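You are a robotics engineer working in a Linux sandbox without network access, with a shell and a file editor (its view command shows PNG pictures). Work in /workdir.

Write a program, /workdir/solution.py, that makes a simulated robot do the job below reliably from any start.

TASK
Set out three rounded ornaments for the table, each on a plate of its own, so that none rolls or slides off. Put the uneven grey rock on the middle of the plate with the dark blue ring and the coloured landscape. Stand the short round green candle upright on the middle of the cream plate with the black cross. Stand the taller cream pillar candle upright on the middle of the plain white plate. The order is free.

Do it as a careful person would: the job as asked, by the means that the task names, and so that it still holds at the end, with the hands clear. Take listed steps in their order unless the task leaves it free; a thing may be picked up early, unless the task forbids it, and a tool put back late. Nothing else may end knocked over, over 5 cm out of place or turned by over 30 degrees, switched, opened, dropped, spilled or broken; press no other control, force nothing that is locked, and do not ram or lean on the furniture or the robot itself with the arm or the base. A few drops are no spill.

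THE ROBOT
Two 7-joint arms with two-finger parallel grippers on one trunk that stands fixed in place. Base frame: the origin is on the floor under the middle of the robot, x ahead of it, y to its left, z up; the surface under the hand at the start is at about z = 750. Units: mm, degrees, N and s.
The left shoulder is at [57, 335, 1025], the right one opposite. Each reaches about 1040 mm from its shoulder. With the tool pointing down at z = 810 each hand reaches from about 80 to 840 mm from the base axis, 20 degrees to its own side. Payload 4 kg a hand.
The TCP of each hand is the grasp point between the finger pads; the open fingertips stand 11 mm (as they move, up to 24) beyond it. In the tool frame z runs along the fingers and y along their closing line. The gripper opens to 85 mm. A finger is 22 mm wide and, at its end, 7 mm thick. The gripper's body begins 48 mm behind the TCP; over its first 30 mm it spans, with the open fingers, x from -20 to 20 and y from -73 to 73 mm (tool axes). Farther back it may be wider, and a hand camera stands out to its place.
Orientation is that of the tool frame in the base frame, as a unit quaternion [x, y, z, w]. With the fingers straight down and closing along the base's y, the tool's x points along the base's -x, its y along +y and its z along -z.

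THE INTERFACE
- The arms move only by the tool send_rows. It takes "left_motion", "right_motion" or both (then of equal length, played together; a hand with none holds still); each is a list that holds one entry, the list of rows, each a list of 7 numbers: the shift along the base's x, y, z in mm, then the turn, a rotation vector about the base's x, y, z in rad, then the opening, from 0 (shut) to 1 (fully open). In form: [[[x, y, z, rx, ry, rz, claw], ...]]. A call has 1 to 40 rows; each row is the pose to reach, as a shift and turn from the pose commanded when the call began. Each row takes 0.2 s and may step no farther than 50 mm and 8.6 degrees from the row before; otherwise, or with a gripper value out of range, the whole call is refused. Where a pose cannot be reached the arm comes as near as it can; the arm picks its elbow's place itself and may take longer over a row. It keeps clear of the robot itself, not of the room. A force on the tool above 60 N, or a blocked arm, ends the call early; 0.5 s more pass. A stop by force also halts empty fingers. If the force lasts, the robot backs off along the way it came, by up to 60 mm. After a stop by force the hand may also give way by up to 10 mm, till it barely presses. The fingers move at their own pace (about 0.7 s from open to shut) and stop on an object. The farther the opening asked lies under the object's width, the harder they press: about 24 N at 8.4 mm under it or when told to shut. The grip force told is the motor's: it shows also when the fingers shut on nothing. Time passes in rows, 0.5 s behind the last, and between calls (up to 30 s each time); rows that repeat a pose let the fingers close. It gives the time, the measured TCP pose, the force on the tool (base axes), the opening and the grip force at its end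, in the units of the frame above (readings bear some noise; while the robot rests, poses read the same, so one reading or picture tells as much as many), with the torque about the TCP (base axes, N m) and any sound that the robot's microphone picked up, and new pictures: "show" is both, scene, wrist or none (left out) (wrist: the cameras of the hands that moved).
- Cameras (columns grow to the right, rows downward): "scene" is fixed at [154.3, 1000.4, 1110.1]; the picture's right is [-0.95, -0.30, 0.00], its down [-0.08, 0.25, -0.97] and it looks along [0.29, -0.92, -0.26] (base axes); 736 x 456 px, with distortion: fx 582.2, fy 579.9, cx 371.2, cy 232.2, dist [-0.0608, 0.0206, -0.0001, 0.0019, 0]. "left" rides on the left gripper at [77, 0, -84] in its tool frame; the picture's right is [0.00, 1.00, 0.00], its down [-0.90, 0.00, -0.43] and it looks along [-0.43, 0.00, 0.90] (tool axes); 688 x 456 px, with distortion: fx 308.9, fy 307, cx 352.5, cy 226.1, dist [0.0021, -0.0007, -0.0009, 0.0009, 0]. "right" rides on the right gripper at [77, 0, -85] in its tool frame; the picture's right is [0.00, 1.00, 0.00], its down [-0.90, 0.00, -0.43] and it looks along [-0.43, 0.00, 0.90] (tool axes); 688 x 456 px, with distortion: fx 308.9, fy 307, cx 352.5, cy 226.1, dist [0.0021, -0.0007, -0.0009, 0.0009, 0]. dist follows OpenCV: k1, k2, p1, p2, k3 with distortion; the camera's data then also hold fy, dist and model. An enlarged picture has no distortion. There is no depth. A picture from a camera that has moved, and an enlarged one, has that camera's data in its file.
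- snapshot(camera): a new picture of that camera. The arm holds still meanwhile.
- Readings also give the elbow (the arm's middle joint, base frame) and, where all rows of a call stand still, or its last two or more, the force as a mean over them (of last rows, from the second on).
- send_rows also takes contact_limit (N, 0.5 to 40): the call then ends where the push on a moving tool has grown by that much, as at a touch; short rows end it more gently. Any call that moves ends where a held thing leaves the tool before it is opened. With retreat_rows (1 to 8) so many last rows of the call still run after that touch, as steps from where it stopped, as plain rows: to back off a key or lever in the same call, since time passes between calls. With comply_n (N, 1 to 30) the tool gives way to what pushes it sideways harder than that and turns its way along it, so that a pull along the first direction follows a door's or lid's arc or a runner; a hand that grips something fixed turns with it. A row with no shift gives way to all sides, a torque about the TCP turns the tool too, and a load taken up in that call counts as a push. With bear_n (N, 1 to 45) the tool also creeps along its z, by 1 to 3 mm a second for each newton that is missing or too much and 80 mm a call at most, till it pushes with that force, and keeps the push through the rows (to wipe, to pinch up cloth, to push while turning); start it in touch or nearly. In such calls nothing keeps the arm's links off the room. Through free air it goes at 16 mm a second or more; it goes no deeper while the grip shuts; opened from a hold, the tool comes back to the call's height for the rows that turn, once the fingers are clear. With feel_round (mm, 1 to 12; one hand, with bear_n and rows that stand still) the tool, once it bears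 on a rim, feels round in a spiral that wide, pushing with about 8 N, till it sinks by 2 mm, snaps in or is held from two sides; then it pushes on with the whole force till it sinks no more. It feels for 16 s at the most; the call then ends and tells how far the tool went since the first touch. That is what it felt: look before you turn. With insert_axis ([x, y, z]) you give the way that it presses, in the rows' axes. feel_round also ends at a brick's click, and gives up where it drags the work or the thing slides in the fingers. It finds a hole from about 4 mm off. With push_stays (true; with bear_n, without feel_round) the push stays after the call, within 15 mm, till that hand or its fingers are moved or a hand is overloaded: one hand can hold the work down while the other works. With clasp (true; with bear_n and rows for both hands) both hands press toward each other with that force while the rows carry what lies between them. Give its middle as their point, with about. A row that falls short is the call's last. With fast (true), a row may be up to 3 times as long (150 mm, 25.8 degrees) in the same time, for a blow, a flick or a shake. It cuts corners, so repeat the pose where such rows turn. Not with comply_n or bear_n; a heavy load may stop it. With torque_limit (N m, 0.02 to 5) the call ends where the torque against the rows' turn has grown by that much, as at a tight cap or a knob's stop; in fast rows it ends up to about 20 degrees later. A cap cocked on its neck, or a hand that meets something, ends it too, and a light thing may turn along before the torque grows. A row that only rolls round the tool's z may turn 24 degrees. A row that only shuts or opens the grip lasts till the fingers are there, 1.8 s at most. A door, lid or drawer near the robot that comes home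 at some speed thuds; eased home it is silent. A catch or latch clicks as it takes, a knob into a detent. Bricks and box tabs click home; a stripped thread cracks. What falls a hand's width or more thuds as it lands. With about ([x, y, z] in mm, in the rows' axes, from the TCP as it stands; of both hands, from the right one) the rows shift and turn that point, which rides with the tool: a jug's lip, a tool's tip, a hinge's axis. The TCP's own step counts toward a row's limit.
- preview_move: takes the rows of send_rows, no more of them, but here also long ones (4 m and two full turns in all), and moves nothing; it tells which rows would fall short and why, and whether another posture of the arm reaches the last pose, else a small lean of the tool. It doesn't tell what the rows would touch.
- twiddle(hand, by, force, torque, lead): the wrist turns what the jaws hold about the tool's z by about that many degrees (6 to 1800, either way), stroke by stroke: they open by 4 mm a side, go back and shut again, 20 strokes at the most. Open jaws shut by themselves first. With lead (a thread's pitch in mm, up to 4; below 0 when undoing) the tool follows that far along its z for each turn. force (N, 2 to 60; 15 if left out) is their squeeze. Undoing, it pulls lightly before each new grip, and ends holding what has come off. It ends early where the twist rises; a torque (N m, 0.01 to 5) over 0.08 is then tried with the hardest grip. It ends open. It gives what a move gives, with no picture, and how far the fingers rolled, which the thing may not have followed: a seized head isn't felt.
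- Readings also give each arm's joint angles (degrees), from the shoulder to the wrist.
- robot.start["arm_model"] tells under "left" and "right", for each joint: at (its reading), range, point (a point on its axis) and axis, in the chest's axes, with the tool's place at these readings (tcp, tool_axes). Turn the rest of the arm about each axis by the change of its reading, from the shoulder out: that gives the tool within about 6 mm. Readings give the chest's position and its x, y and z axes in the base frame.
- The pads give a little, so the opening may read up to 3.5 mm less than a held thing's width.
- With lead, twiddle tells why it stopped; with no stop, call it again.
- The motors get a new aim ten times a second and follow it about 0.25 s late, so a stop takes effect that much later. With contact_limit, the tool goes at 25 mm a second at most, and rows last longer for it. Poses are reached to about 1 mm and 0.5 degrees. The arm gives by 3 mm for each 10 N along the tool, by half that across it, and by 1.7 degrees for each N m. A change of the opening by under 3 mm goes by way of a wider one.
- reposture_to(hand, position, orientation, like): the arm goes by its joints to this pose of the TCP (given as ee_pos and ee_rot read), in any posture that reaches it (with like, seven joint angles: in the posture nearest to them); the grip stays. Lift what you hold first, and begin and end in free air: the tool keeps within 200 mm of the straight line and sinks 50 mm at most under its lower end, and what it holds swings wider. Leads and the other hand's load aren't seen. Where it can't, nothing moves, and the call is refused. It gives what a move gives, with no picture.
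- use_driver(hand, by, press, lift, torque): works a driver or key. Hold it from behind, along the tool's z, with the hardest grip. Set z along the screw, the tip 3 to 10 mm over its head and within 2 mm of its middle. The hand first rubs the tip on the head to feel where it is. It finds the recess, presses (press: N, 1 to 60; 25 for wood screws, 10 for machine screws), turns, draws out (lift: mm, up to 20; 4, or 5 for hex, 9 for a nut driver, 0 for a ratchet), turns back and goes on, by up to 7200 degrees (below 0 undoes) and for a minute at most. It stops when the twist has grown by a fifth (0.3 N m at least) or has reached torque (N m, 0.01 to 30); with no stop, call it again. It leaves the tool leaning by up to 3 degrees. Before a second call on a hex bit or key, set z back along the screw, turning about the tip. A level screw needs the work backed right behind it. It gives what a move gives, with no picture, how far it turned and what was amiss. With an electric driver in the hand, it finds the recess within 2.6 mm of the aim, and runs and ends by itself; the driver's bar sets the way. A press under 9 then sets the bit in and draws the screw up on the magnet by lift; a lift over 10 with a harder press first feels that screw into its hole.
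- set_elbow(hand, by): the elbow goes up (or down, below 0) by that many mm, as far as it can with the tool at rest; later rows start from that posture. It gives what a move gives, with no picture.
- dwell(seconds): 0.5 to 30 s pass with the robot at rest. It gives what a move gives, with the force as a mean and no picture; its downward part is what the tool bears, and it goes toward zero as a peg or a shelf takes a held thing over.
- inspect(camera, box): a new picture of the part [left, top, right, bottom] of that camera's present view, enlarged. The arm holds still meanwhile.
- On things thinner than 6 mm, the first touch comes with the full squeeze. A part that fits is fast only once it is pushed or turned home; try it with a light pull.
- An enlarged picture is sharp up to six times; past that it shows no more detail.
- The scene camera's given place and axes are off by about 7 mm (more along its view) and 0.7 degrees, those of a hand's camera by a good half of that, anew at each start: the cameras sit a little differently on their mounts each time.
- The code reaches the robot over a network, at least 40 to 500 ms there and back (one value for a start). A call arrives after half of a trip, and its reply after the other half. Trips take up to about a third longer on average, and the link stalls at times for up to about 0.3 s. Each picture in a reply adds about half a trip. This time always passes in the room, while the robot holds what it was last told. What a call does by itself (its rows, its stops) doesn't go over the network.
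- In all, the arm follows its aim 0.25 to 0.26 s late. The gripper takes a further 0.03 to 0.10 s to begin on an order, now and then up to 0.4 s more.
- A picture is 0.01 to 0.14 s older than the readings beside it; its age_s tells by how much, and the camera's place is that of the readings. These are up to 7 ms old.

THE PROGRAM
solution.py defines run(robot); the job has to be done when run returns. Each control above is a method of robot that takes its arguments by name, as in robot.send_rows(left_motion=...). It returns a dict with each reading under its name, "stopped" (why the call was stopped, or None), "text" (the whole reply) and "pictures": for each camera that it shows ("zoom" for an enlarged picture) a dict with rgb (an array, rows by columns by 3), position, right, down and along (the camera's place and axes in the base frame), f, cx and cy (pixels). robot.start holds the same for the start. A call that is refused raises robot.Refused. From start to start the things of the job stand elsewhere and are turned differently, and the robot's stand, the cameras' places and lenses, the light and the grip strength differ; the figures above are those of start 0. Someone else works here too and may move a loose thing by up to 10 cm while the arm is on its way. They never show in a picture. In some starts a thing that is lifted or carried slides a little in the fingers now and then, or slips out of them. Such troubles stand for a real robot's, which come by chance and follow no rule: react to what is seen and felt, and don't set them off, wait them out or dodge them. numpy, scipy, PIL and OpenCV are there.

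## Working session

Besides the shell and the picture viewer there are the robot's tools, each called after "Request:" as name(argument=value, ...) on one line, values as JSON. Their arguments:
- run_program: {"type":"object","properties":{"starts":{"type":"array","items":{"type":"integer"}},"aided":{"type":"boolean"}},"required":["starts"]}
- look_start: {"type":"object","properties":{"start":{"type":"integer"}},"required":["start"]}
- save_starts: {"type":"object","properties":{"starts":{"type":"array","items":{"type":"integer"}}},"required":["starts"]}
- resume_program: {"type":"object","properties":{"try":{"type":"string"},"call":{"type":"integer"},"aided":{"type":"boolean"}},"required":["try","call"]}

Start 0 reads:
time: 0.0
left_ee_pos: [471.9, 269.9, 1030.8]
left_ee_rot: [0.0, 1.0, 0.001, 0.0]
left_ft_force: [0.4, 0.1, -0.5]
left_torque: [-0.03, 0.04, 0.03]
left_gripper_width: 85.2
left_grasp_force: 0.0
left_joint angles: [-31.4, 26.1, -59.5, 89.4, 22.9, 77.7, 149.5]
left_elbow: [209.1, 431.0, 1406.2]
right_ee_pos: [494.1, -227.1, 1058.2]
right_ee_rot: [0.001, 1.0, 0.0, 0.001]
right_ft_force: [-0.1, -0.2, 0.1]
right_torque: [0.03, 0.0, 0.01]
right_gripper_width: 84.9
right_grasp_force: 0.0
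right_joint angles: [-24.2, 31.3, -64.0, 79.8, 27.9, 85.8, 141.7]
right_elbow: [252.9, -426.3, 1384.9]
chest position: [-0.1, 0.1, 1024.8]
chest axes: [[1.0, -0.0004, 0.0], [0.0004, 1.0, 0.0], [0.0, 0.0, 1.0]]
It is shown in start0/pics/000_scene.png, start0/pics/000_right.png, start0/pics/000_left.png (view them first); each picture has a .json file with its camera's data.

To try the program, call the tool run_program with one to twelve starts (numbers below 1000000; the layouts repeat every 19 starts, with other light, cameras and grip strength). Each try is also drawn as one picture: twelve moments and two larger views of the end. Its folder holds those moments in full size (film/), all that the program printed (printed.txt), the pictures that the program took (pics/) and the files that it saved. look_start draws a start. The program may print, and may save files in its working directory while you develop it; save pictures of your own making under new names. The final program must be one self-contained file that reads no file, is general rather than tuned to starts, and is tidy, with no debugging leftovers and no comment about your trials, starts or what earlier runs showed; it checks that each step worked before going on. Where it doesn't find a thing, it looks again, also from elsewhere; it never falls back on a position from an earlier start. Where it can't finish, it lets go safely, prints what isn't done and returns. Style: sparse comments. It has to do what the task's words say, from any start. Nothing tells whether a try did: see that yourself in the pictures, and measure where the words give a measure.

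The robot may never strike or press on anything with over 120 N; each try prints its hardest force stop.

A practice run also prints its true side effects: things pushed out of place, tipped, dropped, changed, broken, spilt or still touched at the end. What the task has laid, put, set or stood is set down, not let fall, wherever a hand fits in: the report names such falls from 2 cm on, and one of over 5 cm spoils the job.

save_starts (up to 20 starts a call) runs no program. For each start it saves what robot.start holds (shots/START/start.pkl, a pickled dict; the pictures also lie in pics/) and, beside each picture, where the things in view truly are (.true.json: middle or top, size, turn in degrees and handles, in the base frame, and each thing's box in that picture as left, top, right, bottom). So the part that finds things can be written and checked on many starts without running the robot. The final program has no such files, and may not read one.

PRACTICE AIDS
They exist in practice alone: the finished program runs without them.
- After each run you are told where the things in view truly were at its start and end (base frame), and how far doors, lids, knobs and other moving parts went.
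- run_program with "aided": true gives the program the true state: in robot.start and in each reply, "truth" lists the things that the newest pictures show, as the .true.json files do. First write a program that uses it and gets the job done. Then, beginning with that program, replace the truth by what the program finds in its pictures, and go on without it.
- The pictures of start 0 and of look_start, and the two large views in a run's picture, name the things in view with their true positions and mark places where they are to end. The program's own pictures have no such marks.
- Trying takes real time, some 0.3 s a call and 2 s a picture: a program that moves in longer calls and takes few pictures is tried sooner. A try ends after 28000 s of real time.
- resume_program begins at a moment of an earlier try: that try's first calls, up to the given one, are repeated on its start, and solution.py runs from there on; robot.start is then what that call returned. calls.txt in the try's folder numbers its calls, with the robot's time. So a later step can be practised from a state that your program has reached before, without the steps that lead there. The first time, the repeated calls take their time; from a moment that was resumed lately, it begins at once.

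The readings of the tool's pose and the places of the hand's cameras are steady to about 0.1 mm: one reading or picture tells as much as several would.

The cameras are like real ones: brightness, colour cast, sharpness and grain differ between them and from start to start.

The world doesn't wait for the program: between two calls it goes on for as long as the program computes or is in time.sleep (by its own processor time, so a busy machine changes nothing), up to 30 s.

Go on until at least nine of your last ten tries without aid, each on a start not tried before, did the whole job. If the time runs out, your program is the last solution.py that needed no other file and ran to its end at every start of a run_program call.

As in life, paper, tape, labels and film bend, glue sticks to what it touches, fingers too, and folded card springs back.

```bash
cd /workdir; ls -laR . | head -50; cat start0/pics/*.json; nproc; python3 -V; pip list 2>/dev/null
```

```text
.:
total 16
drwxr-xr-x  4 agent agent 4096 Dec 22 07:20 .
drwxr-xr-x 22 root  root  4096 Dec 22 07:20 ..
drwxr-xr-x  2 agent agent 4096 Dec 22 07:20 pics
drwxr-xr-x  3 agent agent 4096 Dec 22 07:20 start0

./pics:
total 8
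drwxr-xr-x 2 agent agent 4096 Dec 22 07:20 .
drwxr-xr-x 4 agent agent 4096 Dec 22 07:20 ..

./start0:
total 12
drwxr-xr-x 3 agent agent 4096 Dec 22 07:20 .
drwxr-xr-x 4 agent agent 4096 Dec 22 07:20 ..
drwxr-xr-x 2 agent agent 4096 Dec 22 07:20 pics

./start0/pics:
total 1188
drwxr-xr-x 2 agent agent   4096 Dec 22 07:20 .
drwxr-xr-x 3 agent agent   4096 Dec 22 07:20 ..
-rw-r--r-- 1 agent agent    271 Jan  1  1970 000_left.json
-rw-r--r-- 1 agent agent 352023 Jan  1  1970 000_left.png
-rw-r--r-- 1 agent agent    271 Jan  1  1970 000_right.json
-rw-r--r-- 1 agent agent 399748 Jan  1  1970 000_right.png
-rw-r--r-- 1 agent agent    276 Jan  1  1970 000_scene.json
-rw-r--r-- 1 agent agent 439245 Jan  1  1970 000_scene.png
{"position": [394.6, 270.2, 1114.9], "right": [0.0008, 1.0, 0.0032], "down": [0.9026, -0.002, 0.4306], "along": [0.4306, 0.0025, -0.9026], "f": 308.9, "cx": 352.5, "cy": 226.1, "fy": 307.0, "dist": [0.0021, -0.0007, -0.0009, 0.0009, 0], "model": "radial", "age_s": 0.042}{"position": [416.7, -226.4, 1143.7], "right": [0.0016, 1.0, 0.0026], "down": [0.9018, -0.0025, 0.432], "along": [0.432, 0.0016, -0.9018], "f": 308.9, "cx": 352.5, "cy": 226.1, "fy": 307.0, "dist": [0.0021, -0.0007, -0.0009, 0.0009, 0], "model": "radial", "age_s": 0.038}{"position": [154.3, 1000.4, 1110.1], "right": [-0.9527, -0.3039, 0.0], "down": [-0.0796, 0.2496, -0.9651], "along": [0.2933, -0.9194, -0.262], "f": 582.2, "cx": 371.2, "cy": 232.2, "fy": 579.9, "dist": [-0.0608, 0.0206, -0.0001, 0.0019, 0], "model": "radial", "age_s": 0.094}2
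Python 3.13.15
```

View /workdir/start0/pics/000_scene.png

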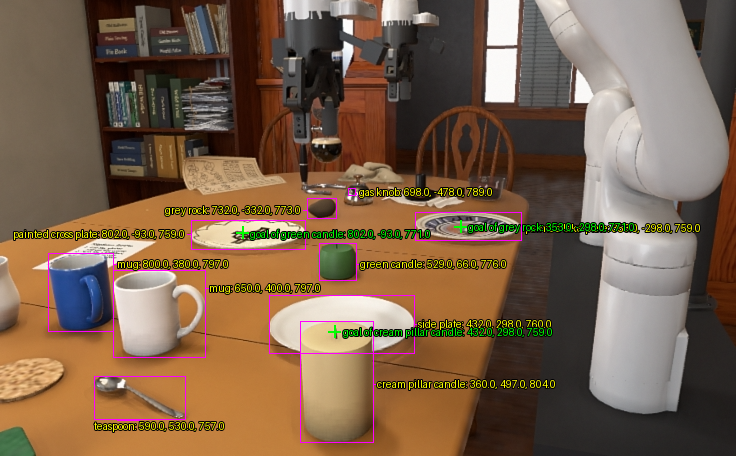

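View /workdir/start0/pics/000_right.png

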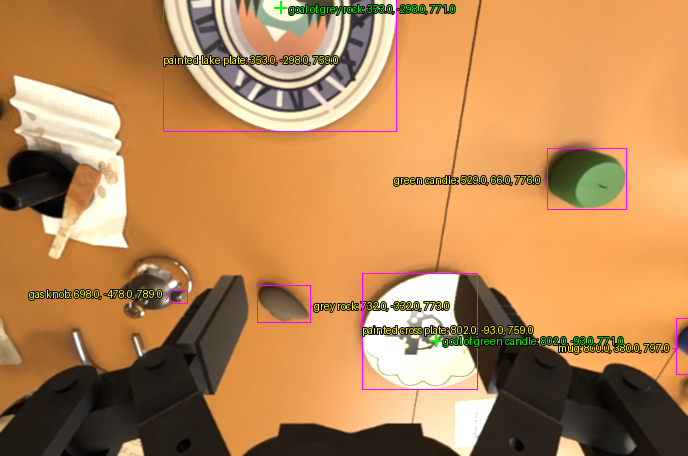

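View /workdir/start0/pics/000_left.png

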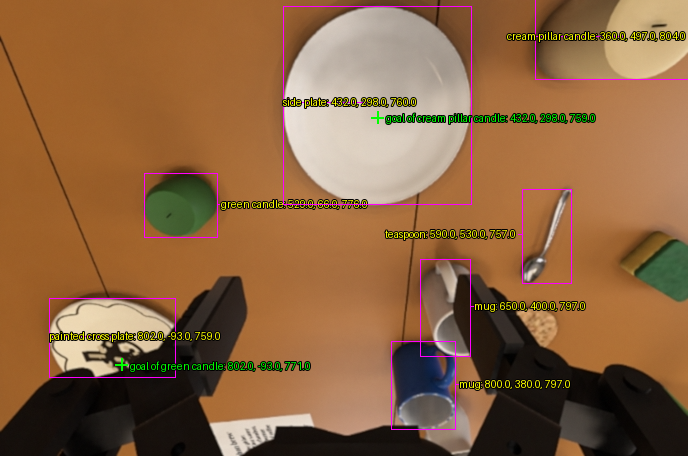

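Request:
save_starts(starts=[0,1,2,3,4,5,6,7,8,9,10,11,12,13,14,15,16,17,18])

```text
shots/0: start.pkl, pics/000_scene.true.json, pics/000_right.true.json, pics/000_left.true.json
shots/1: start.pkl, pics/000_scene.true.json, pics/000_right.true.json, pics/000_left.true.json
shots/2: start.pkl, pics/000_scene.true.json, pics/000_right.true.json, pics/000_left.true.json
shots/3: start.pkl, pics/000_scene.true.json, pics/000_right.true.json, pics/000_left.true.json
shots/4: start.pkl, pics/000_scene.true.json, pics/000_right.true.json, pics/000_left.true.json
shots/5: start.pkl, pics/000_scene.true.json, pics/000_right.true.json, pics/000_left.true.json
shots/6: start.pkl, pics/000_scene.true.json, pics/000_right.true.json, pics/000_left.true.json
shots/7: start.pkl, pics/000_scene.true.json, pics/000_right.true.json, pics/000_left.true.json
shots/8: start.pkl, pics/000_scene.true.json, pics/000_right.true.json, pics/000_left.true.json
shots/9: start.pkl, pics/000_scene.true.json, pics/000_right.true.json, pics/000_left.true.json
shots/10: start.pkl, pics/000_scene.true.json, pics/000_right.true.json, pics/000_left.true.json
shots/11: start.pkl, pics/000_scene.true.json, pics/000_right.true.json, pics/000_left.true.json
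shots/12: start.pkl, pics/000_scene.true.json, pics/000_right.true.json, pics/000_left.true.json
shots/13: start.pkl, pics/000_scene.true.json, pics/000_right.true.json, pics/000_left.true.json
shots/14: start.pkl, pics/000_scene.true.json, pics/000_right.true.json, pics/000_left.true.json
shots/15: start.pkl, pics/000_scene.true.json, pics/000_right.true.json, pics/000_left.true.json
shots/16: start.pkl, pics/000_scene.true.json, pics/000_right.true.json, pics/000_left.true.json
shots/17: start.pkl, pics/000_scene.true.json, pics/000_right.true.json, pics/000_left.true.json
shots/18: start.pkl, pics/000_scene.true.json, pics/000_right.true.json, pics/000_left.true.json
```

```bash
cd /workdir; ls -R shots/0; cat shots/0/pics/000_scene.true.json; echo; python3 -c "
import pickle
d=pickle.load(open('shots/0/start.pkl','rb'))
for k,v in d.items():
    if k=='pictures':
        for c,p in v.items(): print(c,{a:(b if a!='rgb' else b.shape) for a,b in p.items()})
    else: print(k,':',v)
"; python3 -c "
import numpy,scipy,cv2,PIL;print(numpy.__version__,scipy.__version__,cv2.__version__,PIL.__version__)
import pkgutil;print([m.name for m in pkgutil.iter_modules() if 'site-packages' in str(m.module_finder)])"; free -g; which gcc g++
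```

```text
shots/0:
pics
start.pkl

shots/0/pics:
000_left.json
000_left.png
000_left.true.json
000_right.json
000_right.png
000_right.true.json
000_scene.json
000_scene.png
000_scene.true.json
{"time_s": 0.0, "things": [{"name": "grey rock", "centre": [732.0, -332.0, 773.0], "size": [87.0, 46.0, 47.0], "yaw": 64.0, "tilt": 0, "foot_top_z": [750.0, 797.0], "box": [307, 198, 336, 218]}, {"name": "painted lake plate", "centre": [353.0, -298.0, 759.0], "size": [236.0, 236.0, 18.0], "yaw": -99.0, "tilt": 0, "foot_top_z": [750.0, 768.0], "box": [415, 212, 521, 240]}, {"name": "green candle", "centre": [529.0, 66.0, 776.0], "size": [68.0, 68.0, 52.0], "yaw": 72.0, "tilt": 0, "foot_top_z": [750.0, 802.0], "box": [319, 243, 356, 280]}, {"name": "painted cross plate", "centre": [802.0, -93.0, 759.0], "size": [253.0, 230.0, 18.0], "yaw": 178.0, "tilt": 0, "foot_top_z": [750.0, 768.0], "box": [191, 220, 305, 249]}, {"name": "cream pillar candle", "centre": [360.0, 497.0, 804.0], "size": [72.0, 72.0, 108.0], "yaw": 0.0, "tilt": 0, "foot_top_z": [750.0, 858.0], "box": [300, 321, 373, 442]}, {"name": "side plate", "centre": [432.0, 298.0, 760.0], "size": [200.0, 197.0, 20.0], "yaw": -111.0, "tilt": 0, "foot_top_z": [750.0, 770.0], "box": [269, 295, 414, 353]}, {"name": "mug", "centre": [650.0, 400.0, 797.0], "size": [116.0, 78.0, 95.0], "yaw": -160.0, "tilt": 0, "foot_top_z": [750.0, 845.0], "handles": [[600.0, 381.0, 805.0]], "box": [113, 270, 205, 357]}, {"name": "teaspoon", "centre": [590.0, 530.0, 757.0], "size": [140.0, 29.0, 14.0], "yaw": -10.0, "tilt": 0, "foot_top_z": [750.0, 764.0], "handles": [[571.0, 533.0, 757.0]], "box": [94, 376, 185, 419]}, {"name": "gas knob", "centre": [698.0, -478.0, 789.0], "handles": [[699.0, -477.0, 789.0]], "moves": "turns", "axis": [0.16, 0.99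, 0.0], "pivot": [697.0, -485.0, 789.0], "now": 0.0, "shut_open": [0.0, 120.0], "box": [348, 188, 355, 195]}, {"name": "mug", "centre": [800.0, 380.0, 797.0], "size": [116.0, 78.0, 95.0], "yaw": 150.0, "tilt": 0, "foot_top_z": [750.0, 845.0], "handles": [[754.0, 406.0, 805.0]], "box": [48, 253, 113, 331]}]}
stopped : None
text : time: 0.0
left_ee_pos: [471.9, 269.9, 1030.8]
left_ee_rot: [0.0, 1.0, 0.001, 0.0]
left_ft_force: [0.4, 0.1, -0.5]
left_torque: [-0.03, 0.04, 0.03]
left_gripper_width: 85.2
left_grasp_force: 0.0
left_joint angles: [-31.4, 26.1, -59.5, 89.4, 22.9, 77.7, 149.5]
left_elbow: [209.1, 431.0, 1406.2]
right_ee_pos: [494.1, -227.1, 1058.2]
right_ee_rot: [0.001, 1.0, 0.0, 0.001]
right_ft_force: [-0.1, -0.2, 0.1]
right_torque: [0.03, 0.0, 0.01]
right_gripper_width: 84.9
right_grasp_force: 0.0
right_joint angles: [-24.2, 31.3, -64.0, 79.8, 27.9, 85.8, 141.7]
right_elbow: [252.9, -426.3, 1384.9]
chest position: [-0.1, 0.1, 1024.8]
chest axes: [[1.0, -0.0004, 0.0], [0.0004, 1.0, 0.0], [0.0, 0.0, 1.0]]
time : 0.0
left_ee_pos : [471.9, 269.9, 1030.8]
left_ee_rot : [0.0, 1.0, 0.001, 0.0]
left_ft_force : [0.4, 0.1, -0.5]
left_torque : [-0.03, 0.04, 0.03]
left_gripper_width : 85.2
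left_grasp_force : 0.0
left_joint angles : [-31.4, 26.1, -59.5, 89.4, 22.9, 77.7, 149.5]
left_elbow : [209.1, 431.0, 1406.2]
right_ee_pos : [494.1, -227.1, 1058.2]
right_ee_rot : [0.001, 1.0, 0.0, 0.001]
right_ft_force : [-0.1, -0.2, 0.1]
right_torque : [0.03, 0.0, 0.01]
right_gripper_width : 84.9
right_grasp_force : 0.0
right_joint angles : [-24.2, 31.3, -64.0, 79.8, 27.9, 85.8, 141.7]
right_elbow : [252.9, -426.3, 1384.9]
chest position : [-0.1, 0.1, 1024.8]
chest axes : [[1.0, -0.0004, 0.0], [0.0004, 1.0, 0.0], [0.0, 0.0, 1.0]]
scene {'position': array([ 154.3, 1000.4, 1110.1]), 'right': array([-0.9527, -0.3039,  0.    ]), 'down': array([-0.0796,  0.2496, -0.9651]), 'along': array([ 0.2933, -0.9194, -0.262 ]), 'f': 582.2, 'cx': 371.2, 'cy': 232.2, 'fy': 579.9, 'dist': array([-0.0608,  0.0206, -0.0001,  0.0019,  0.    ]), 'model': 'radial', 'age_s': 0.094, 'rgb': (456, 736, 3)}
right {'position': array([ 416.7, -226.4, 1143.7]), 'right': array([0.0016, 1.    , 0.0026]), 'down': array([ 0.9018, -0.0025,  0.432 ]), 'along': array([ 0.432 ,  0.0016, -0.9018]), 'f': 308.9, 'cx': 352.5, 'cy': 226.1, 'fy': 307.0, 'dist': array([ 0.0021, -0.0007, -0.0009,  0.0009,  0.    ]), 'model': 'radial', 'age_s': 0.038, 'rgb': (456, 688, 3)}
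left {'position': array([ 394.6,  270.2, 1114.9]), 'right': array([8.0e-04, 1.0e+00, 3.2e-03]), 'down': array([ 0.9026, -0.002 ,  0.4306]), 'along': array([ 0.4306,  0.0025, -0.9026]), 'f': 308.9, 'cx': 352.5, 'cy': 226.1, 'fy': 307.0, 'dist': array([ 0.0021, -0.0007, -0.0009,  0.0009,  0.    ]), 'model': 'radial', 'age_s': 0.042, 'rgb': (456, 688, 3)}
arm_model : {'left': {'at': [-31.37, 26.14, -59.49, 89.37, 22.94, 77.69, 149.5], 'range': [[-175.0, 175.0], [-126.0, 126.0], [-175.0, 175.0], [2.0, 145.0], [-175.0, 175.0], [-117.0, 117.0], [-175.0, 175.0]], 'point': [[60.0, 330.0, -128.4], [57.2, 334.6, 0.0], [133.0, 388.3, 188.9], [209.6, 431.2, 380.1], [382.6, 322.5, 338.0], [471.6, 269.8, 315.3], [471.5, 269.9, 147.9]], 'axis': [[0.0, 0.0, -1.0], [-0.5206, 0.8538, 0.0], [0.3762, 0.2294, 0.8977], [0.3961, 0.8361, -0.3796], [0.8417, -0.4959, -0.2138], [0.5078, 0.8615, 0.0012], [0.0001, 0.0014, -1.0]], 'slides': [False, False, False, False, False, False, False], 'tcp': [471.6, 270.1, 5.8], 'tool_axes': [[-1.0, 0.0003, -0.0001], [0.0003, 1.0, 0.0014], [0.0001, 0.0014, -1.0]]}, 'right': {'at': [-24.23, 31.28, -64.0, 79.78, 27.91, 85.76, 141.68], 'range': [[-175.0, 175.0], [-126.0, 126.0], [-175.0, 175.0], [2.0, 145.0], [-175.0, 175.0], [-117.0, 117.0], [-175.0, 175.0]], 'point': [[60.0, -330.0, -128.4], [57.8, -334.9, 0.0], [154.8, -385.5, 179.8], [251.0, -425.8, 362.6], [411.0, -292.6, 350.5], [493.9, -227.0, 342.8], [494.0, -226.8, 175.4]], 'axis': [[0.0, 0.0, 1.0], [0.4105, 0.9119, 0.0], [-0.4734, 0.2131, -0.8547], [-0.5205, 0.7151, 0.4666], [-0.7833, -0.6174, 0.0723], [-0.619, 0.7854, -0.0002], [-0.0014, -0.0008, 1.0]], 'slides': [False, False, False, False, False, False, False], 'tcp': [494.2, -226.7, 33.3], 'tool_axes': [[-1.0, 0.0012, -0.0014], [0.0012, 1.0, 0.0008],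 [0.0014, 0.0008, -1.0]]}}
2.3.5 1.16.1 4.12.0 12.3.0
['OpenGL', 'PIL', 'absl', 'etils', 'fsspec', 'glfw', 'importlib_resources', 'mujoco', 'numpy', 'scipy', 'typing_extensions', 'zipp']
               total        used        free      shared  buff/cache   available
Mem:               3           0           3           0           0           3
Swap:              0           0           0which: no gcc in (/usr/local/sbin:/usr/local/bin:/usr/sbin:/usr/bin:/sbin:/bin)
which: no g++ in (/usr/local/sbin:/usr/local/bin:/usr/sbin:/usr/bin:/sbin:/bin)
```

```bash
cd /workdir; mkdir -p dev view; cat > dev/summ.py <<'E'
import json,pickle,sys,numpy as np,cv2
for s in range(19):
    d=pickle.load(open(f'shots/{s}/start.pkl','rb'))
    th={}
    for c in ['scene','left','right']:
        for t in json.load(open(f'shots/{s}/pics/000_{c}.true.json'))['things']:
            th.setdefault((t['name'],tuple(t['centre'])),t).setdefault('cams',[]).append(c[0])
    print('==',s,d['left_ee_pos'],d['right_ee_pos'],d['chest position'],d['pictures']['scene']['position'],d['pictures']['scene']['along'],d['pictures']['left']['f'])
    for k,t in sorted(th.items()):
        print('   ',t['name'],t['centre'],t.get('size'),t.get('yaw'),t.get('tilt'),t.get('foot_top_z'),''.join(t['cams']))
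E
python3 dev/summ.py
python3 - <<'E'
import pickle,numpy as np,cv2
for g in range(0,19,4):
    rows=[]
    for s in range(g,min(g+4,19)):
        d=pickle.load(open(f'/workdir/shots/{s}/start.pkl','rb'))
        r=np.hstack([d['pictures'][c]['rgb'] for c in ['scene','right','left']])[:,:,::-1].copy()
        cv2.putText(r,str(s),(10,30),0,1,(0,255,255),2)
        rows.append(r)
    cv2.imwrite(f'/workdir/view/m{g}.jpg',np.vstack(rows),[1,90])
E
```

```text
== 0 [471.9, 269.9, 1030.8] [494.1, -227.1, 1058.2] [-0.1, 0.1, 1024.8] [ 154.3 1000.4 1110.1] [ 0.2933 -0.9194 -0.262 ] 308.9
    cream pillar candle [360.0, 497.0, 804.0] [72.0, 72.0, 108.0] 0.0 0 [750.0, 858.0] slr
    gas knob [698.0, -478.0, 789.0] None None None None slr
    green candle [529.0, 66.0, 776.0] [68.0, 68.0, 52.0] 72.0 0 [750.0, 802.0] slr
    grey rock [732.0, -332.0, 773.0] [87.0, 46.0, 47.0] 64.0 0 [750.0, 797.0] slr
    mug [650.0, 400.0, 797.0] [116.0, 78.0, 95.0] -160.0 0 [750.0, 845.0] slr
    mug [800.0, 380.0, 797.0] [116.0, 78.0, 95.0] 150.0 0 [750.0, 845.0] slr
    painted cross plate [802.0, -93.0, 759.0] [253.0, 230.0, 18.0] 178.0 0 [750.0, 768.0] slr
    painted lake plate [353.0, -298.0, 759.0] [236.0, 236.0, 18.0] -99.0 0 [750.0, 768.0] slr
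    side plate [432.0, 298.0, 760.0] [200.0, 197.0, 20.0] -111.0 0 [750.0, 770.0] slr
    teaspoon [590.0, 530.0, 757.0] [140.0, 29.0, 14.0] -10.0 0 [750.0, 764.0] slr
== 1 [515.7, 171.3, 1006.5] [402.7, -654.0, 989.7] [0.1, 0.1, 1024.7] [1837.5 -243.1 1391.3] [-0.9251  0.0918 -0.3685] 308.9
    bamboo stirring paddle [577.0, -596.0, 772.0] [163.0, 27.0, 5.0] 142.0 0 [770.0, 775.0] slr
    black chamber stand [538.0, -614.0, 786.0] [92.0, 91.0, 70.0] 180.0 0 [751.0, 821.0] slr
    black coffee scoop [470.0, -680.0, 756.0] [124.0, 47.0, 24.0] 142.0 13 [731.0, 782.0] slr
    butane burner [693.0, -515.0, 792.0] [83.0, 83.0, 83.0] 171.0 0 [750.0, 833.0] slr
    cream pillar candle [300.0, 498.0, 804.0] [72.0, 72.0, 108.0] -168.0 0 [750.0, 858.0] slr
    gas knob [698.0, -478.0, 789.0] None None None None slr
    green candle [729.0, 200.0, 776.0] [68.0, 68.0, 52.0] 106.0 0 [750.0, 802.0] slr
    grey rock [833.0, -403.0, 773.0] [87.0, 46.0, 47.0] -121.0 0 [750.0, 797.0] slr
    igniter button [687.0, -547.0, 795.0] None None None None slr
    mug [650.0, 400.0, 797.0] [116.0, 78.0, 95.0] -160.0 0 [750.0, 845.0] slr
    mug [800.0, 380.0, 797.0] [116.0, 78.0, 95.0] 150.0 0 [750.0, 845.0] slr
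    painted cross plate [717.0, -175.0, 759.0] [253.0, 230.0, 18.0] 4.0 0 [750.0, 768.0] slr
    painted lake plate [396.0, -190.0, 759.0] [236.0, 236.0, 18.0] 2.0 0 [750.0, 768.0] slr
    paper towel [521.0, -584.0, 753.0] None None None None slr
    side plate [402.0, 82.0, 760.0] [200.0, 197.0, 20.0] -89.0 0 [750.0, 770.0] slr
    smoked plastic grounds cup [359.0, -671.0, 778.0] [101.0, 100.0, 56.0] 172.0 0 [750.0, 806.0] slr
== 2 [494.0, 225.8, 1006.8] [493.7, -227.5, 989.7] [-0.1, 0.0, 1024.8] [1374.3  540.8 1151.5] [-0.7695 -0.5753 -0.2773] 308.9
    cream pillar candle [464.0, 359.0, 804.0] [72.0, 72.0, 108.0] 147.0 0 [750.0, 858.0] slr
    gas knob [748.0, -528.0, 789.0] None None None None slr
    green candle [780.0, 168.0, 776.0] [68.0, 68.0, 52.0] -18.0 0 [750.0, 802.0] slr
    grey rock [920.0, -356.0, 773.0] [87.0, 46.0, 47.0] -25.0 0 [750.0, 797.0] slr
    mug [700.0, 350.0, 797.0] [116.0, 78.0, 95.0] -160.0 0 [750.0, 845.0] slr
    mug [850.0, 330.0, 797.0] [116.0, 78.0, 95.0] 150.0 0 [750.0, 845.0] slr
    painted cross plate [760.0, -50.0, 759.0] [253.0, 230.0, 18.0] 180.0 0 [750.0, 768.0] slr
    painted lake plate [493.0, -349.0, 759.0] [236.0, 236.0, 18.0] 108.0 0 [750.0, 768.0] slr
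    side plate [494.0, 18.0, 760.0] [200.0, 197.0, 20.0] 161.0 0 [750.0, 770.0] slr
    teaspoon [640.0, 480.0, 757.0] [140.0, 29.0, 14.0] -10.0 0 [750.0, 764.0] slr
== 3 [477.0, 259.6, 1090.4] [404.9, -651.4, 1008.6] [-0.1, -0.0, 1024.8] [1099.4  621.4 1327.5] [-0.5978 -0.6052 -0.5257] 308.9
    bamboo stirring paddle [577.0, -646.0, 772.0] [163.0, 27.0, 5.0] 142.0 0 [770.0, 775.0] slr
    black chamber stand [538.0, -664.0, 786.0] [92.0, 91.0, 70.0] 180.0 0 [751.0, 821.0] slr
    black coffee scoop [470.0, -730.0, 756.0] [124.0, 47.0, 24.0] 142.0 13 [731.0, 782.0] slr
    butane burner [693.0, -565.0, 792.0] [83.0, 83.0, 83.0] 171.0 0 [750.0, 833.0] slr
    cream pillar candle [474.0, 391.0, 804.0] [72.0, 72.0, 108.0] -25.0 0 [750.0, 858.0] slr
    gas knob [698.0, -528.0, 789.0] None None None None slr
    green candle [843.0, 178.0, 776.0] [68.0, 68.0, 52.0] -136.0 0 [750.0, 802.0] slr
    grey rock [712.0, -283.0, 773.0] [87.0, 46.0, 47.0] -122.0 0 [750.0, 797.0] slr
    igniter button [687.0, -597.0, 795.0] None None None None slr
    mug [650.0, 350.0, 797.0] [116.0, 78.0, 95.0] -160.0 0 [750.0, 845.0] slr
    painted cross plate [770.0, -45.0, 759.0] [253.0, 230.0, 18.0] 85.0 0 [750.0, 768.0] slr
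    painted lake plate [427.0, -245.0, 759.0] [236.0, 236.0, 18.0] -14.0 0 [750.0, 768.0] slr
    paper towel [521.0, -634.0, 753.0] None None None None slr
    side plate [413.0, 45.0, 760.0] [200.0, 197.0, 20.0] 166.0 0 [750.0, 770.0] slr
    smoked plastic grounds cup [359.0, -721.0, 778.0] [101.0, 100.0, 56.0] 172.0 0 [750.0, 806.0] slr
    teaspoon [590.0, 480.0, 757.0] [140.0, 29.0, 14.0] -10.0 0 [750.0, 764.0] slr
== 4 [507.7, 308.7, 1040.3] [325.1, -555.9, 1058.0] [-0.0, -0.2, 1024.7] [1639.1  225.9 1190. ] [-0.9377 -0.1303 -0.322 ] 308.9
    bamboo stirring paddle [627.0, -596.0, 772.0] [163.0, 27.0, 5.0] 142.0 0 [770.0, 775.0] slr
    black chamber stand [588.0, -614.0, 786.0] [92.0, 91.0, 70.0] 180.0 0 [751.0, 821.0] slr
    black coffee scoop [520.0, -680.0, 756.0] [124.0, 47.0, 24.0] 142.0 13 [731.0, 782.0] slr
    cream pillar candle [432.0, 560.0, 804.0] [72.0, 72.0, 108.0] -45.0 0 [750.0, 858.0] slr
    green candle [721.0, 170.0, 776.0] [68.0, 68.0, 52.0] 16.0 0 [750.0, 802.0] slr
    grey rock [778.0, -333.0, 773.0] [87.0, 46.0, 47.0] -109.0 0 [750.0, 797.0] slr
    mug [700.0, 400.0, 797.0] [116.0, 78.0, 95.0] -160.0 0 [750.0, 845.0] slr
    mug [850.0, 380.0, 797.0] [116.0, 78.0, 95.0] 150.0 0 [750.0, 845.0] slr
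    painted cross plate [856.0, -42.0, 759.0] [253.0, 230.0, 18.0] 165.0 0 [750.0, 768.0] slr
    painted lake plate [427.0, -230.0, 759.0] [236.0, 236.0, 18.0] 138.0 0 [750.0, 768.0] slr
    paper towel [571.0, -584.0, 753.0] None None None None slr
    side plate [507.0, 82.0, 760.0] [200.0, 197.0, 20.0] 99.0 0 [750.0, 770.0] slr
    smoked plastic grounds cup [409.0, -671.0, 778.0] [101.0, 100.0, 56.0] 172.0 0 [750.0, 806.0] slr
    teaspoon [640.0, 530.0, 757.0] [140.0, 29.0, 14.0] -10.0 0 [750.0, 764.0] slr
== 5 [429.7, 164.0, 1067.4] [285.1, -592.4, 1077.1] [0.1, -0.2, 1024.9] [1367.9 -402.5 1318.2] [-0.843   0.2453 -0.4787] 308.9
    bamboo stirring paddle [577.0, -646.0, 772.0] [163.0, 27.0, 5.0] 142.0 0 [770.0, 775.0] slr
    black chamber stand [538.0, -664.0, 786.0] [92.0, 91.0, 70.0] 180.0 0 [751.0, 821.0] slr
    black coffee scoop [470.0, -730.0, 756.0] [124.0, 47.0, 24.0] 142.0 13 [731.0, 782.0] slr
    cream pillar candle [488.0, 276.0, 804.0] [72.0, 72.0, 108.0] 48.0 0 [750.0, 858.0] slr
    green candle [777.0, 147.0, 776.0] [68.0, 68.0, 52.0] 122.0 0 [750.0, 802.0] slr
    grey rock [760.0, -364.0, 773.0] [87.0, 46.0, 47.0] -62.0 0 [750.0, 797.0] slr
    mug [650.0, 350.0, 797.0] [116.0, 78.0, 95.0] -160.0 0 [750.0, 845.0] slr
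    painted cross plate [790.0, -129.0, 759.0] [253.0, 230.0, 18.0] 2.0 0 [750.0, 768.0] slr
    painted lake plate [356.0, -337.0, 759.0] [236.0, 236.0, 18.0] 129.0 0 [750.0, 768.0] slr
    paper towel [521.0, -634.0, 753.0] None None None None slr
    side plate [422.0, 56.0, 760.0] [200.0, 197.0, 20.0] 160.0 0 [750.0, 770.0] slr
    smoked plastic grounds cup [359.0, -721.0, 778.0] [101.0, 100.0, 56.0] 172.0 0 [750.0, 806.0] slr
== 6 [526.8, 133.3, 1001.7] [453.4, -300.0, 1025.0] [0.1, -0.0, 1024.7] [1275.3 -678.2 1297.5] [-0.6431  0.574  -0.5069] 308.9
    cream pillar candle [418.0, 223.0, 804.0] [72.0, 72.0, 108.0] -147.0 0 [750.0, 858.0] slr
    gas knob [748.0, -528.0, 789.0] None None None None slr
    green candle [917.0, 137.0, 776.0] [68.0, 68.0, 52.0] 52.0 0 [750.0, 802.0] slr
    grey rock [893.0, -477.0, 773.0] [87.0, 46.0, 47.0] -73.0 0 [750.0, 797.0] slr
    mug [700.0, 350.0, 797.0] [116.0, 78.0, 95.0] -160.0 0 [750.0, 845.0] slr
    mug [850.0, 330.0, 797.0] [116.0, 78.0, 95.0] 150.0 0 [750.0, 845.0] slr
    painted cross plate [902.0, -230.0, 759.0] [253.0, 230.0, 18.0] 105.0 0 [750.0, 768.0] slr
    painted lake plate [482.0, -332.0, 759.0] [236.0, 236.0, 18.0] 173.0 0 [750.0, 768.0] slr
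    paper towel [571.0, -634.0, 753.0] None None None None slr
    side plate [490.0, 15.0, 760.0] [200.0, 197.0, 20.0] 23.0 0 [750.0, 770.0] slr
    teaspoon [640.0, 480.0, 757.0] [140.0, 29.0, 14.0] -10.0 0 [750.0, 764.0] slr
== 7 [461.3, 287.1, 1090.9] [515.3, -172.7, 1024.0] [0.2, -0.0, 1024.9] [ 945.4 -673.7 1241. ] [-0.5402  0.7276 -0.4229] 308.9
    cream pillar candle [327.0, 427.0, 804.0] [72.0, 72.0, 108.0] -97.0 0 [750.0, 858.0] slr
    gas knob [698.0, -478.0, 789.0] None None None None slr
    green candle [722.0, 187.0, 776.0] [68.0, 68.0, 52.0] 6.0 0 [750.0, 802.0] slr
    grey rock [681.0, -233.0, 773.0] [87.0, 46.0, 47.0] 107.0 0 [750.0, 797.0] slr
    mug [650.0, 400.0, 797.0] [116.0, 78.0, 95.0] -160.0 0 [750.0, 845.0] slr
    painted cross plate [710.0, 0.0, 759.0] [253.0, 230.0, 18.0] 180.0 0 [750.0, 768.0] slr
    painted lake plate [431.0, -242.0, 759.0] [236.0, 236.0, 18.0] -78.0 0 [750.0, 768.0] slr
    side plate [313.0, 87.0, 760.0] [200.0, 197.0, 20.0] 179.0 0 [750.0, 770.0] slr
    teaspoon [590.0, 530.0, 757.0] [140.0, 29.0, 14.0] -10.0 0 [750.0, 764.0] slr
== 8 [500.1, 211.7, 999.1] [394.7, -662.8, 1008.4] [-0.0, 0.1, 1024.9] [  -6.8  772.9 1132.4] [ 0.5658 -0.7641 -0.3097] 308.9
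    bamboo stirring paddle [627.0, -646.0, 772.0] [163.0, 27.0, 5.0] 142.0 0 [770.0, 775.0] slr
    black chamber stand [588.0, -664.0, 786.0] [92.0, 91.0, 70.0] 180.0 0 [751.0, 821.0] slr
    black coffee scoop [520.0, -730.0, 756.0] [124.0, 47.0, 24.0] 142.0 13 [731.0, 782.0] slr
    butane burner [743.0, -565.0, 792.0] [83.0, 83.0, 83.0] 171.0 0 [750.0, 833.0] slr
    cream pillar candle [407.0, 444.0, 804.0] [72.0, 72.0, 108.0] 49.0 0 [750.0, 858.0] slr
    green candle [732.0, 206.0, 776.0] [68.0, 68.0, 52.0] -59.0 0 [750.0, 802.0] slr
    grey rock [837.0, -388.0, 773.0] [87.0, 46.0, 47.0] -63.0 0 [750.0, 797.0] slr
    igniter button [737.0, -598.0, 795.0] None None None None slr
    mug [700.0, 350.0, 797.0] [116.0, 78.0, 95.0] -160.0 0 [750.0, 845.0] slr
    mug [850.0, 330.0, 797.0] [116.0, 78.0, 95.0] 150.0 0 [750.0, 845.0] slr
    painted cross plate [790.0, -82.0, 759.0] [253.0, 230.0, 18.0] -36.0 0 [750.0, 768.0] slr
    painted lake plate [468.0, -346.0, 759.0] [236.0, 236.0, 18.0] -174.0 0 [750.0, 768.0] slr
    paper towel [571.0, -634.0, 753.0] None None None None slr
    side plate [423.0, 83.0, 760.0] [200.0, 197.0, 20.0] -135.0 0 [750.0, 770.0] slr
    smoked plastic grounds cup [409.0, -721.0, 778.0] [101.0, 100.0, 56.0] 172.0 0 [750.0, 806.0] slr
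    teaspoon [640.0, 480.0, 757.0] [140.0, 29.0, 14.0] -10.0 0 [750.0, 764.0] slr
== 9 [425.1, 175.2, 1074.6] [487.1, -241.4, 1026.6] [-0.1, 0.2, 1024.7] [ 614.1  845.3 1291.7] [-0.0564 -0.9    -0.4322] 308.9
    cream pillar candle [385.0, 316.0, 804.0] [72.0, 72.0, 108.0] -30.0 0 [750.0, 858.0] slr
    green candle [567.0, 209.0, 776.0] [68.0, 68.0, 52.0] 17.0 0 [750.0, 802.0] slr
    grey rock [690.0, -357.0, 773.0] [87.0, 46.0, 47.0] -36.0 0 [750.0, 797.0] slr
    mug [700.0, 350.0, 797.0] [116.0, 78.0, 95.0] -160.0 0 [750.0, 845.0] slr
    painted cross plate [855.0, 56.0, 759.0] [253.0, 230.0, 18.0] 95.0 0 [750.0, 768.0] slr
    painted lake plate [421.0, -349.0, 759.0] [236.0, 236.0, 18.0] 108.0 0 [750.0, 768.0] slr
    side plate [376.0, 39.0, 760.0] [200.0, 197.0, 20.0] 178.0 0 [750.0, 770.0] slr
== 10 [508.2, 192.5, 1000.3] [372.6, -682.3, 1051.7] [-0.0, 0.1, 1024.7] [  76.9  776.1 1128.3] [ 0.4943 -0.8228 -0.2804] 308.9
    bamboo stirring paddle [627.0, -646.0, 772.0] [163.0, 27.0, 5.0] 142.0 0 [770.0, 775.0] slr
    black chamber stand [588.0, -664.0, 786.0] [92.0, 91.0, 70.0] 180.0 0 [751.0, 821.0] slr
    black coffee scoop [520.0, -730.0, 756.0] [124.0, 47.0, 24.0] 142.0 13 [731.0, 782.0] slr
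    cream pillar candle [524.0, 380.0, 804.0] [72.0, 72.0, 108.0] 123.0 0 [750.0, 858.0] slr
    green candle [781.0, 127.0, 776.0] [68.0, 68.0, 52.0] -171.0 0 [750.0, 802.0] slr
    grey rock [853.0, -387.0, 773.0] [87.0, 46.0, 47.0] 93.0 0 [750.0, 797.0] slr
    mug [700.0, 350.0, 797.0] [116.0, 78.0, 95.0] -160.0 0 [750.0, 845.0] slr
    mug [850.0, 330.0, 797.0] [116.0, 78.0, 95.0] 150.0 0 [750.0, 845.0] slr
    painted cross plate [790.0, -160.0, 759.0] [253.0, 230.0, 18.0] -85.0 0 [750.0, 768.0] slr
    painted lake plate [519.0, -368.0, 759.0] [236.0, 236.0, 18.0] 88.0 0 [750.0, 768.0] slr
    paper towel [571.0, -634.0, 753.0] None None None None slr
    side plate [430.0, 88.0, 760.0] [200.0, 197.0, 20.0] 178.0 0 [750.0, 770.0] slr
    smoked plastic grounds cup [409.0, -721.0, 778.0] [101.0, 100.0, 56.0] 172.0 0 [750.0, 806.0] slr
    teaspoon [640.0, 480.0, 757.0] [140.0, 29.0, 14.0] -10.0 0 [750.0, 764.0] slr
== 11 [441.2, 129.5, 1059.6] [485.8, -243.7, 1039.2] [0.0, -0.0, 1024.7] [ 891.2  800.3 1156.7] [-0.4191 -0.8622 -0.2844] 308.9
    cream pillar candle [351.0, 371.0, 804.0] [72.0, 72.0, 108.0] -152.0 0 [750.0, 858.0] slr
    gas knob [698.0, -528.0, 789.0] None None None None slr
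    green candle [721.0, 183.0, 776.0] [68.0, 68.0, 52.0] -53.0 0 [750.0, 802.0] slr
    grey rock [527.0, -505.0, 773.0] [87.0, 46.0, 47.0] 142.0 0 [750.0, 797.0] slr
    mug [650.0, 350.0, 797.0] [116.0, 78.0, 95.0] -160.0 0 [750.0, 845.0] slr
    painted cross plate [771.0, -125.0, 759.0] [253.0, 230.0, 18.0] 118.0 0 [750.0, 768.0] slr
    painted lake plate [377.0, -278.0, 759.0] [236.0, 236.0, 18.0] 132.0 0 [750.0, 768.0] slr
    side plate [404.0, 39.0, 760.0] [200.0, 197.0, 20.0] 109.0 0 [750.0, 770.0] slr
== 12 [433.2, 154.0, 1057.9] [498.8, -215.5, 1034.8] [0.1, -0.0, 1024.8] [1233.3  503.6 1307.9] [-0.7368 -0.4813 -0.4748] 308.9
    cream pillar candle [294.0, 348.0, 804.0] [72.0, 72.0, 108.0] 39.0 0 [750.0, 858.0] slr
    green candle [764.0, 97.0, 776.0] [68.0, 68.0, 52.0] -52.0 0 [750.0, 802.0] slr
    grey rock [576.0, -158.0, 773.0] [87.0, 46.0, 47.0] 18.0 0 [750.0, 797.0] slr
    mug [650.0, 300.0, 797.0] [116.0, 78.0, 95.0] -160.0 0 [750.0, 845.0] slr
    painted cross plate [797.0, -185.0, 759.0] [253.0, 230.0, 18.0] 98.0 0 [750.0, 768.0] slr
    painted lake plate [454.0, -389.0, 759.0] [236.0, 236.0, 18.0] 120.0 0 [750.0, 768.0] slr
    side plate [363.0, 152.0, 760.0] [200.0, 197.0, 20.0] -111.0 0 [750.0, 770.0] slr
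    teaspoon [590.0, 430.0, 757.0] [140.0, 29.0, 14.0] -10.0 0 [750.0, 764.0] slr
== 13 [437.4, 142.0, 1075.1] [461.4, -287.3, 1084.9] [0.0, -0.0, 1025.0] [1343.5   -9.3 1191.9] [-0.9126 -0.0664 -0.4033] 308.9
    cream pillar candle [484.0, 279.0, 804.0] [72.0, 72.0, 108.0] 166.0 0 [750.0, 858.0] slr
    gas knob [698.0, -528.0, 789.0] None None None None slr
    green candle [618.0, 44.0, 776.0] [68.0, 68.0, 52.0] -38.0 0 [750.0, 802.0] slr
    grey rock [538.0, -439.0, 773.0] [87.0, 46.0, 47.0] -103.0 0 [750.0, 797.0] slr
    mug [650.0, 350.0, 797.0] [116.0, 78.0, 95.0] -160.0 0 [750.0, 845.0] slr
    painted cross plate [738.0, -198.0, 759.0] [253.0, 230.0, 18.0] 169.0 0 [750.0, 768.0] slr
    painted lake plate [420.0, -217.0, 759.0] [236.0, 236.0, 18.0] -86.0 0 [750.0, 768.0] slr
    side plate [362.0, 70.0, 760.0] [200.0, 197.0, 20.0] 30.0 0 [750.0, 770.0] slr
== 14 [514.3, 175.6, 987.0] [465.2, -281.0, 1069.3] [-0.1, 0.1, 1024.8] [ 103.9  783.1 1072.4] [ 0.3743 -0.9051 -0.2016] 308.9
    butane burner [643.0, -565.0, 792.0] [83.0, 83.0, 83.0] 171.0 0 [750.0, 833.0] slr
    coaster [710.0, 490.0, 753.0] [100.0, 100.0, 6.0] -170.0 0 [750.0, 756.0] slr
    cream pillar candle [344.0, 253.0, 804.0] [72.0, 72.0, 108.0] 98.0 0 [750.0, 858.0] slr
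    gas knob [648.0, -528.0, 789.0] None None None None slr
    green candle [523.0, -49.0, 776.0] [68.0, 68.0, 52.0] -61.0 0 [750.0, 802.0] slr
    grey rock [698.0, -207.0, 773.0] [87.0, 46.0, 47.0] -9.0 0 [750.0, 797.0] slr
    mug [600.0, 350.0, 797.0] [116.0, 78.0, 95.0] -160.0 0 [750.0, 845.0] slr
    mug [750.0, 330.0, 797.0] [116.0, 78.0, 95.0] 150.0 0 [750.0, 845.0] slr
    painted cross plate [755.0, 68.0, 759.0] [253.0, 230.0, 18.0] -91.0 0 [750.0, 768.0] slr
    painted lake plate [323.0, -377.0, 759.0] [236.0, 236.0, 18.0] 48.0 0 [750.0, 768.0] slr
    side plate [304.0, 35.0, 760.0] [200.0, 197.0, 20.0] 114.0 0 [750.0, 770.0] slr
    teaspoon [540.0, 480.0, 757.0] [140.0, 29.0, 14.0] -10.0 0 [750.0, 764.0] slr
== 15 [494.6, 225.0, 1030.0] [427.2, -170.1, 1062.2] [0.2, -0.1, 1024.6] [ 926.5 -840.8 1304.5] [-0.4127  0.8064 -0.4235] 308.9
    cream pillar candle [405.0, 429.0, 804.0] [72.0, 72.0, 108.0] -18.0 0 [750.0, 858.0] slr
    green candle [612.0, 266.0, 776.0] [68.0, 68.0, 52.0] -124.0 0 [750.0, 802.0] slr
    grey rock [654.0, -108.0, 773.0] [87.0, 46.0, 47.0] -88.0 0 [750.0, 797.0] slr
    mug [700.0, 400.0, 797.0] [116.0, 78.0, 95.0] -160.0 0 [750.0, 845.0] slr
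    painted cross plate [826.0, -7.0, 759.0] [253.0, 230.0, 18.0] -177.0 0 [750.0, 768.0] slr
    painted lake plate [449.0, -284.0, 759.0] [236.0, 236.0, 18.0] 157.0 0 [750.0, 768.0] slr
    side plate [434.0, 25.0, 760.0] [200.0, 197.0, 20.0] 63.0 0 [750.0, 770.0] slr
    teaspoon [640.0, 530.0, 757.0] [140.0, 29.0, 14.0] -10.0 0 [750.0, 764.0] slr
== 16 [512.8, 179.4, 1014.5] [569.9, -335.2, 988.1] [0.1, -0.0, 1024.8] [ 168.9  926.1 1133.4] [ 0.3095 -0.9028 -0.2988] 308.9
    bamboo stirring paddle [527.0, -646.0, 772.0] [163.0, 27.0, 5.0] 142.0 0 [770.0, 775.0] slr
    black chamber stand [488.0, -664.0, 786.0] [92.0, 91.0, 70.0] 180.0 0 [751.0, 821.0] slr
    butane burner [643.0, -565.0, 792.0] [83.0, 83.0, 83.0] 171.0 0 [750.0, 833.0] slr
    cream pillar candle [350.0, 433.0, 804.0] [72.0, 72.0, 108.0] -137.0 0 [750.0, 858.0] slr
    gas knob [648.0, -528.0, 789.0] None None None None slr
    glass brewing chamber [789.0, -696.0, 979.0] [88.0, 86.0, 253.0] 174.0 0 [852.0, 1105.0] slr
    green candle [590.0, 151.0, 776.0] [68.0, 68.0, 52.0] -72.0 0 [750.0, 802.0] slr
    grey rock [749.0, -489.0, 773.0] [87.0, 46.0, 47.0] -124.0 0 [750.0, 797.0] slr
    igniter button [637.0, -597.0, 795.0] None None None None slr
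    mug [600.0, 350.0, 797.0] [116.0, 78.0, 95.0] -160.0 0 [750.0, 845.0] slr
    mug [750.0, 330.0, 797.0] [116.0, 78.0, 95.0] 150.0 0 [750.0, 845.0] slr
    painted cross plate [747.0, -98.0, 759.0] [253.0, 230.0, 18.0] 163.0 0 [750.0, 768.0] slr
    painted lake plate [289.0, -315.0, 759.0] [236.0, 236.0, 18.0] -93.0 0 [750.0, 768.0] slr
    paper towel [471.0, -634.0, 753.0] None None None None slr
    side plate [406.0, 7.0, 760.0] [200.0, 197.0, 20.0] 80.0 0 [750.0, 770.0] slr
    teaspoon [540.0, 480.0, 757.0] [140.0, 29.0, 14.0] -10.0 0 [750.0, 764.0] slr
== 17 [420.3, 186.4, 1083.2] [484.5, -246.9, 1048.2] [0.1, 0.1, 1024.7] [  28.9 -863.9 1243.6] [ 0.5248  0.7217 -0.4514] 308.9
    cream pillar candle [322.0, 272.0, 804.0] [72.0, 72.0, 108.0] 103.0 0 [750.0, 858.0] slr
    gas knob [698.0, -528.0, 789.0] None None None None slr
    green candle [586.0, 122.0, 776.0] [68.0, 68.0, 52.0] -174.0 0 [750.0, 802.0] slr
    grey rock [742.0, -429.0, 773.0] [87.0, 46.0, 47.0] 46.0 0 [750.0, 797.0] slr
    mug [650.0, 350.0, 797.0] [116.0, 78.0, 95.0] -160.0 0 [750.0, 845.0] slr
    painted cross plate [807.0, 50.0, 759.0] [253.0, 230.0, 18.0] 180.0 0 [750.0, 768.0] slr
    painted lake plate [317.0, -305.0, 759.0] [236.0, 236.0, 18.0] -179.0 0 [750.0, 768.0] slr
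    side plate [344.0, 40.0, 760.0] [200.0, 197.0, 20.0] -149.0 0 [750.0, 770.0] slr
== 18 [521.8, 152.3, 1024.4] [464.4, -282.2, 1029.9] [-0.1, -0.0, 1024.7] [ 868.6  735.1 1198.7] [-0.3457 -0.8606 -0.3741] 308.9
    butane burner [693.0, -565.0, 792.0] [83.0, 83.0, 83.0] 171.0 0 [750.0, 833.0] slr
    cream pillar candle [372.0, 296.0, 804.0] [72.0, 72.0, 108.0] 168.0 0 [750.0, 858.0] slr
    gas knob [698.0, -528.0, 789.0] None None None None slr
    green candle [708.0, 181.0, 776.0] [68.0, 68.0, 52.0] 32.0 0 [750.0, 802.0] slr
    grey rock [864.0, -296.0, 773.0] [87.0, 46.0, 47.0] 80.0 0 [750.0, 797.0] slr
    mug [650.0, 350.0, 797.0] [116.0, 78.0, 95.0] -160.0 0 [750.0, 845.0] slr
    mug [800.0, 330.0, 797.0] [116.0, 78.0, 95.0] 150.0 0 [750.0, 845.0] slr
    painted cross plate [801.0, -103.0, 759.0] [253.0, 230.0, 18.0] 174.0 0 [750.0, 768.0] slr
    painted lake plate [472.0, -330.0, 759.0] [236.0, 236.0, 18.0] 178.0 0 [750.0, 768.0] slr
    side plate [322.0, -88.0, 760.0] [200.0, 197.0, 20.0] 179.0 0 [750.0, 770.0] slr
    teaspoon [590.0, 480.0, 757.0] [140.0, 29.0, 14.0] -10.0 0 [750.0, 764.0] slr
```

View /workdir/view/m0.jpg

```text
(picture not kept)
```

View /workdir/view/m4.jpg

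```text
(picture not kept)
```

View /workdir/view/m12.jpg

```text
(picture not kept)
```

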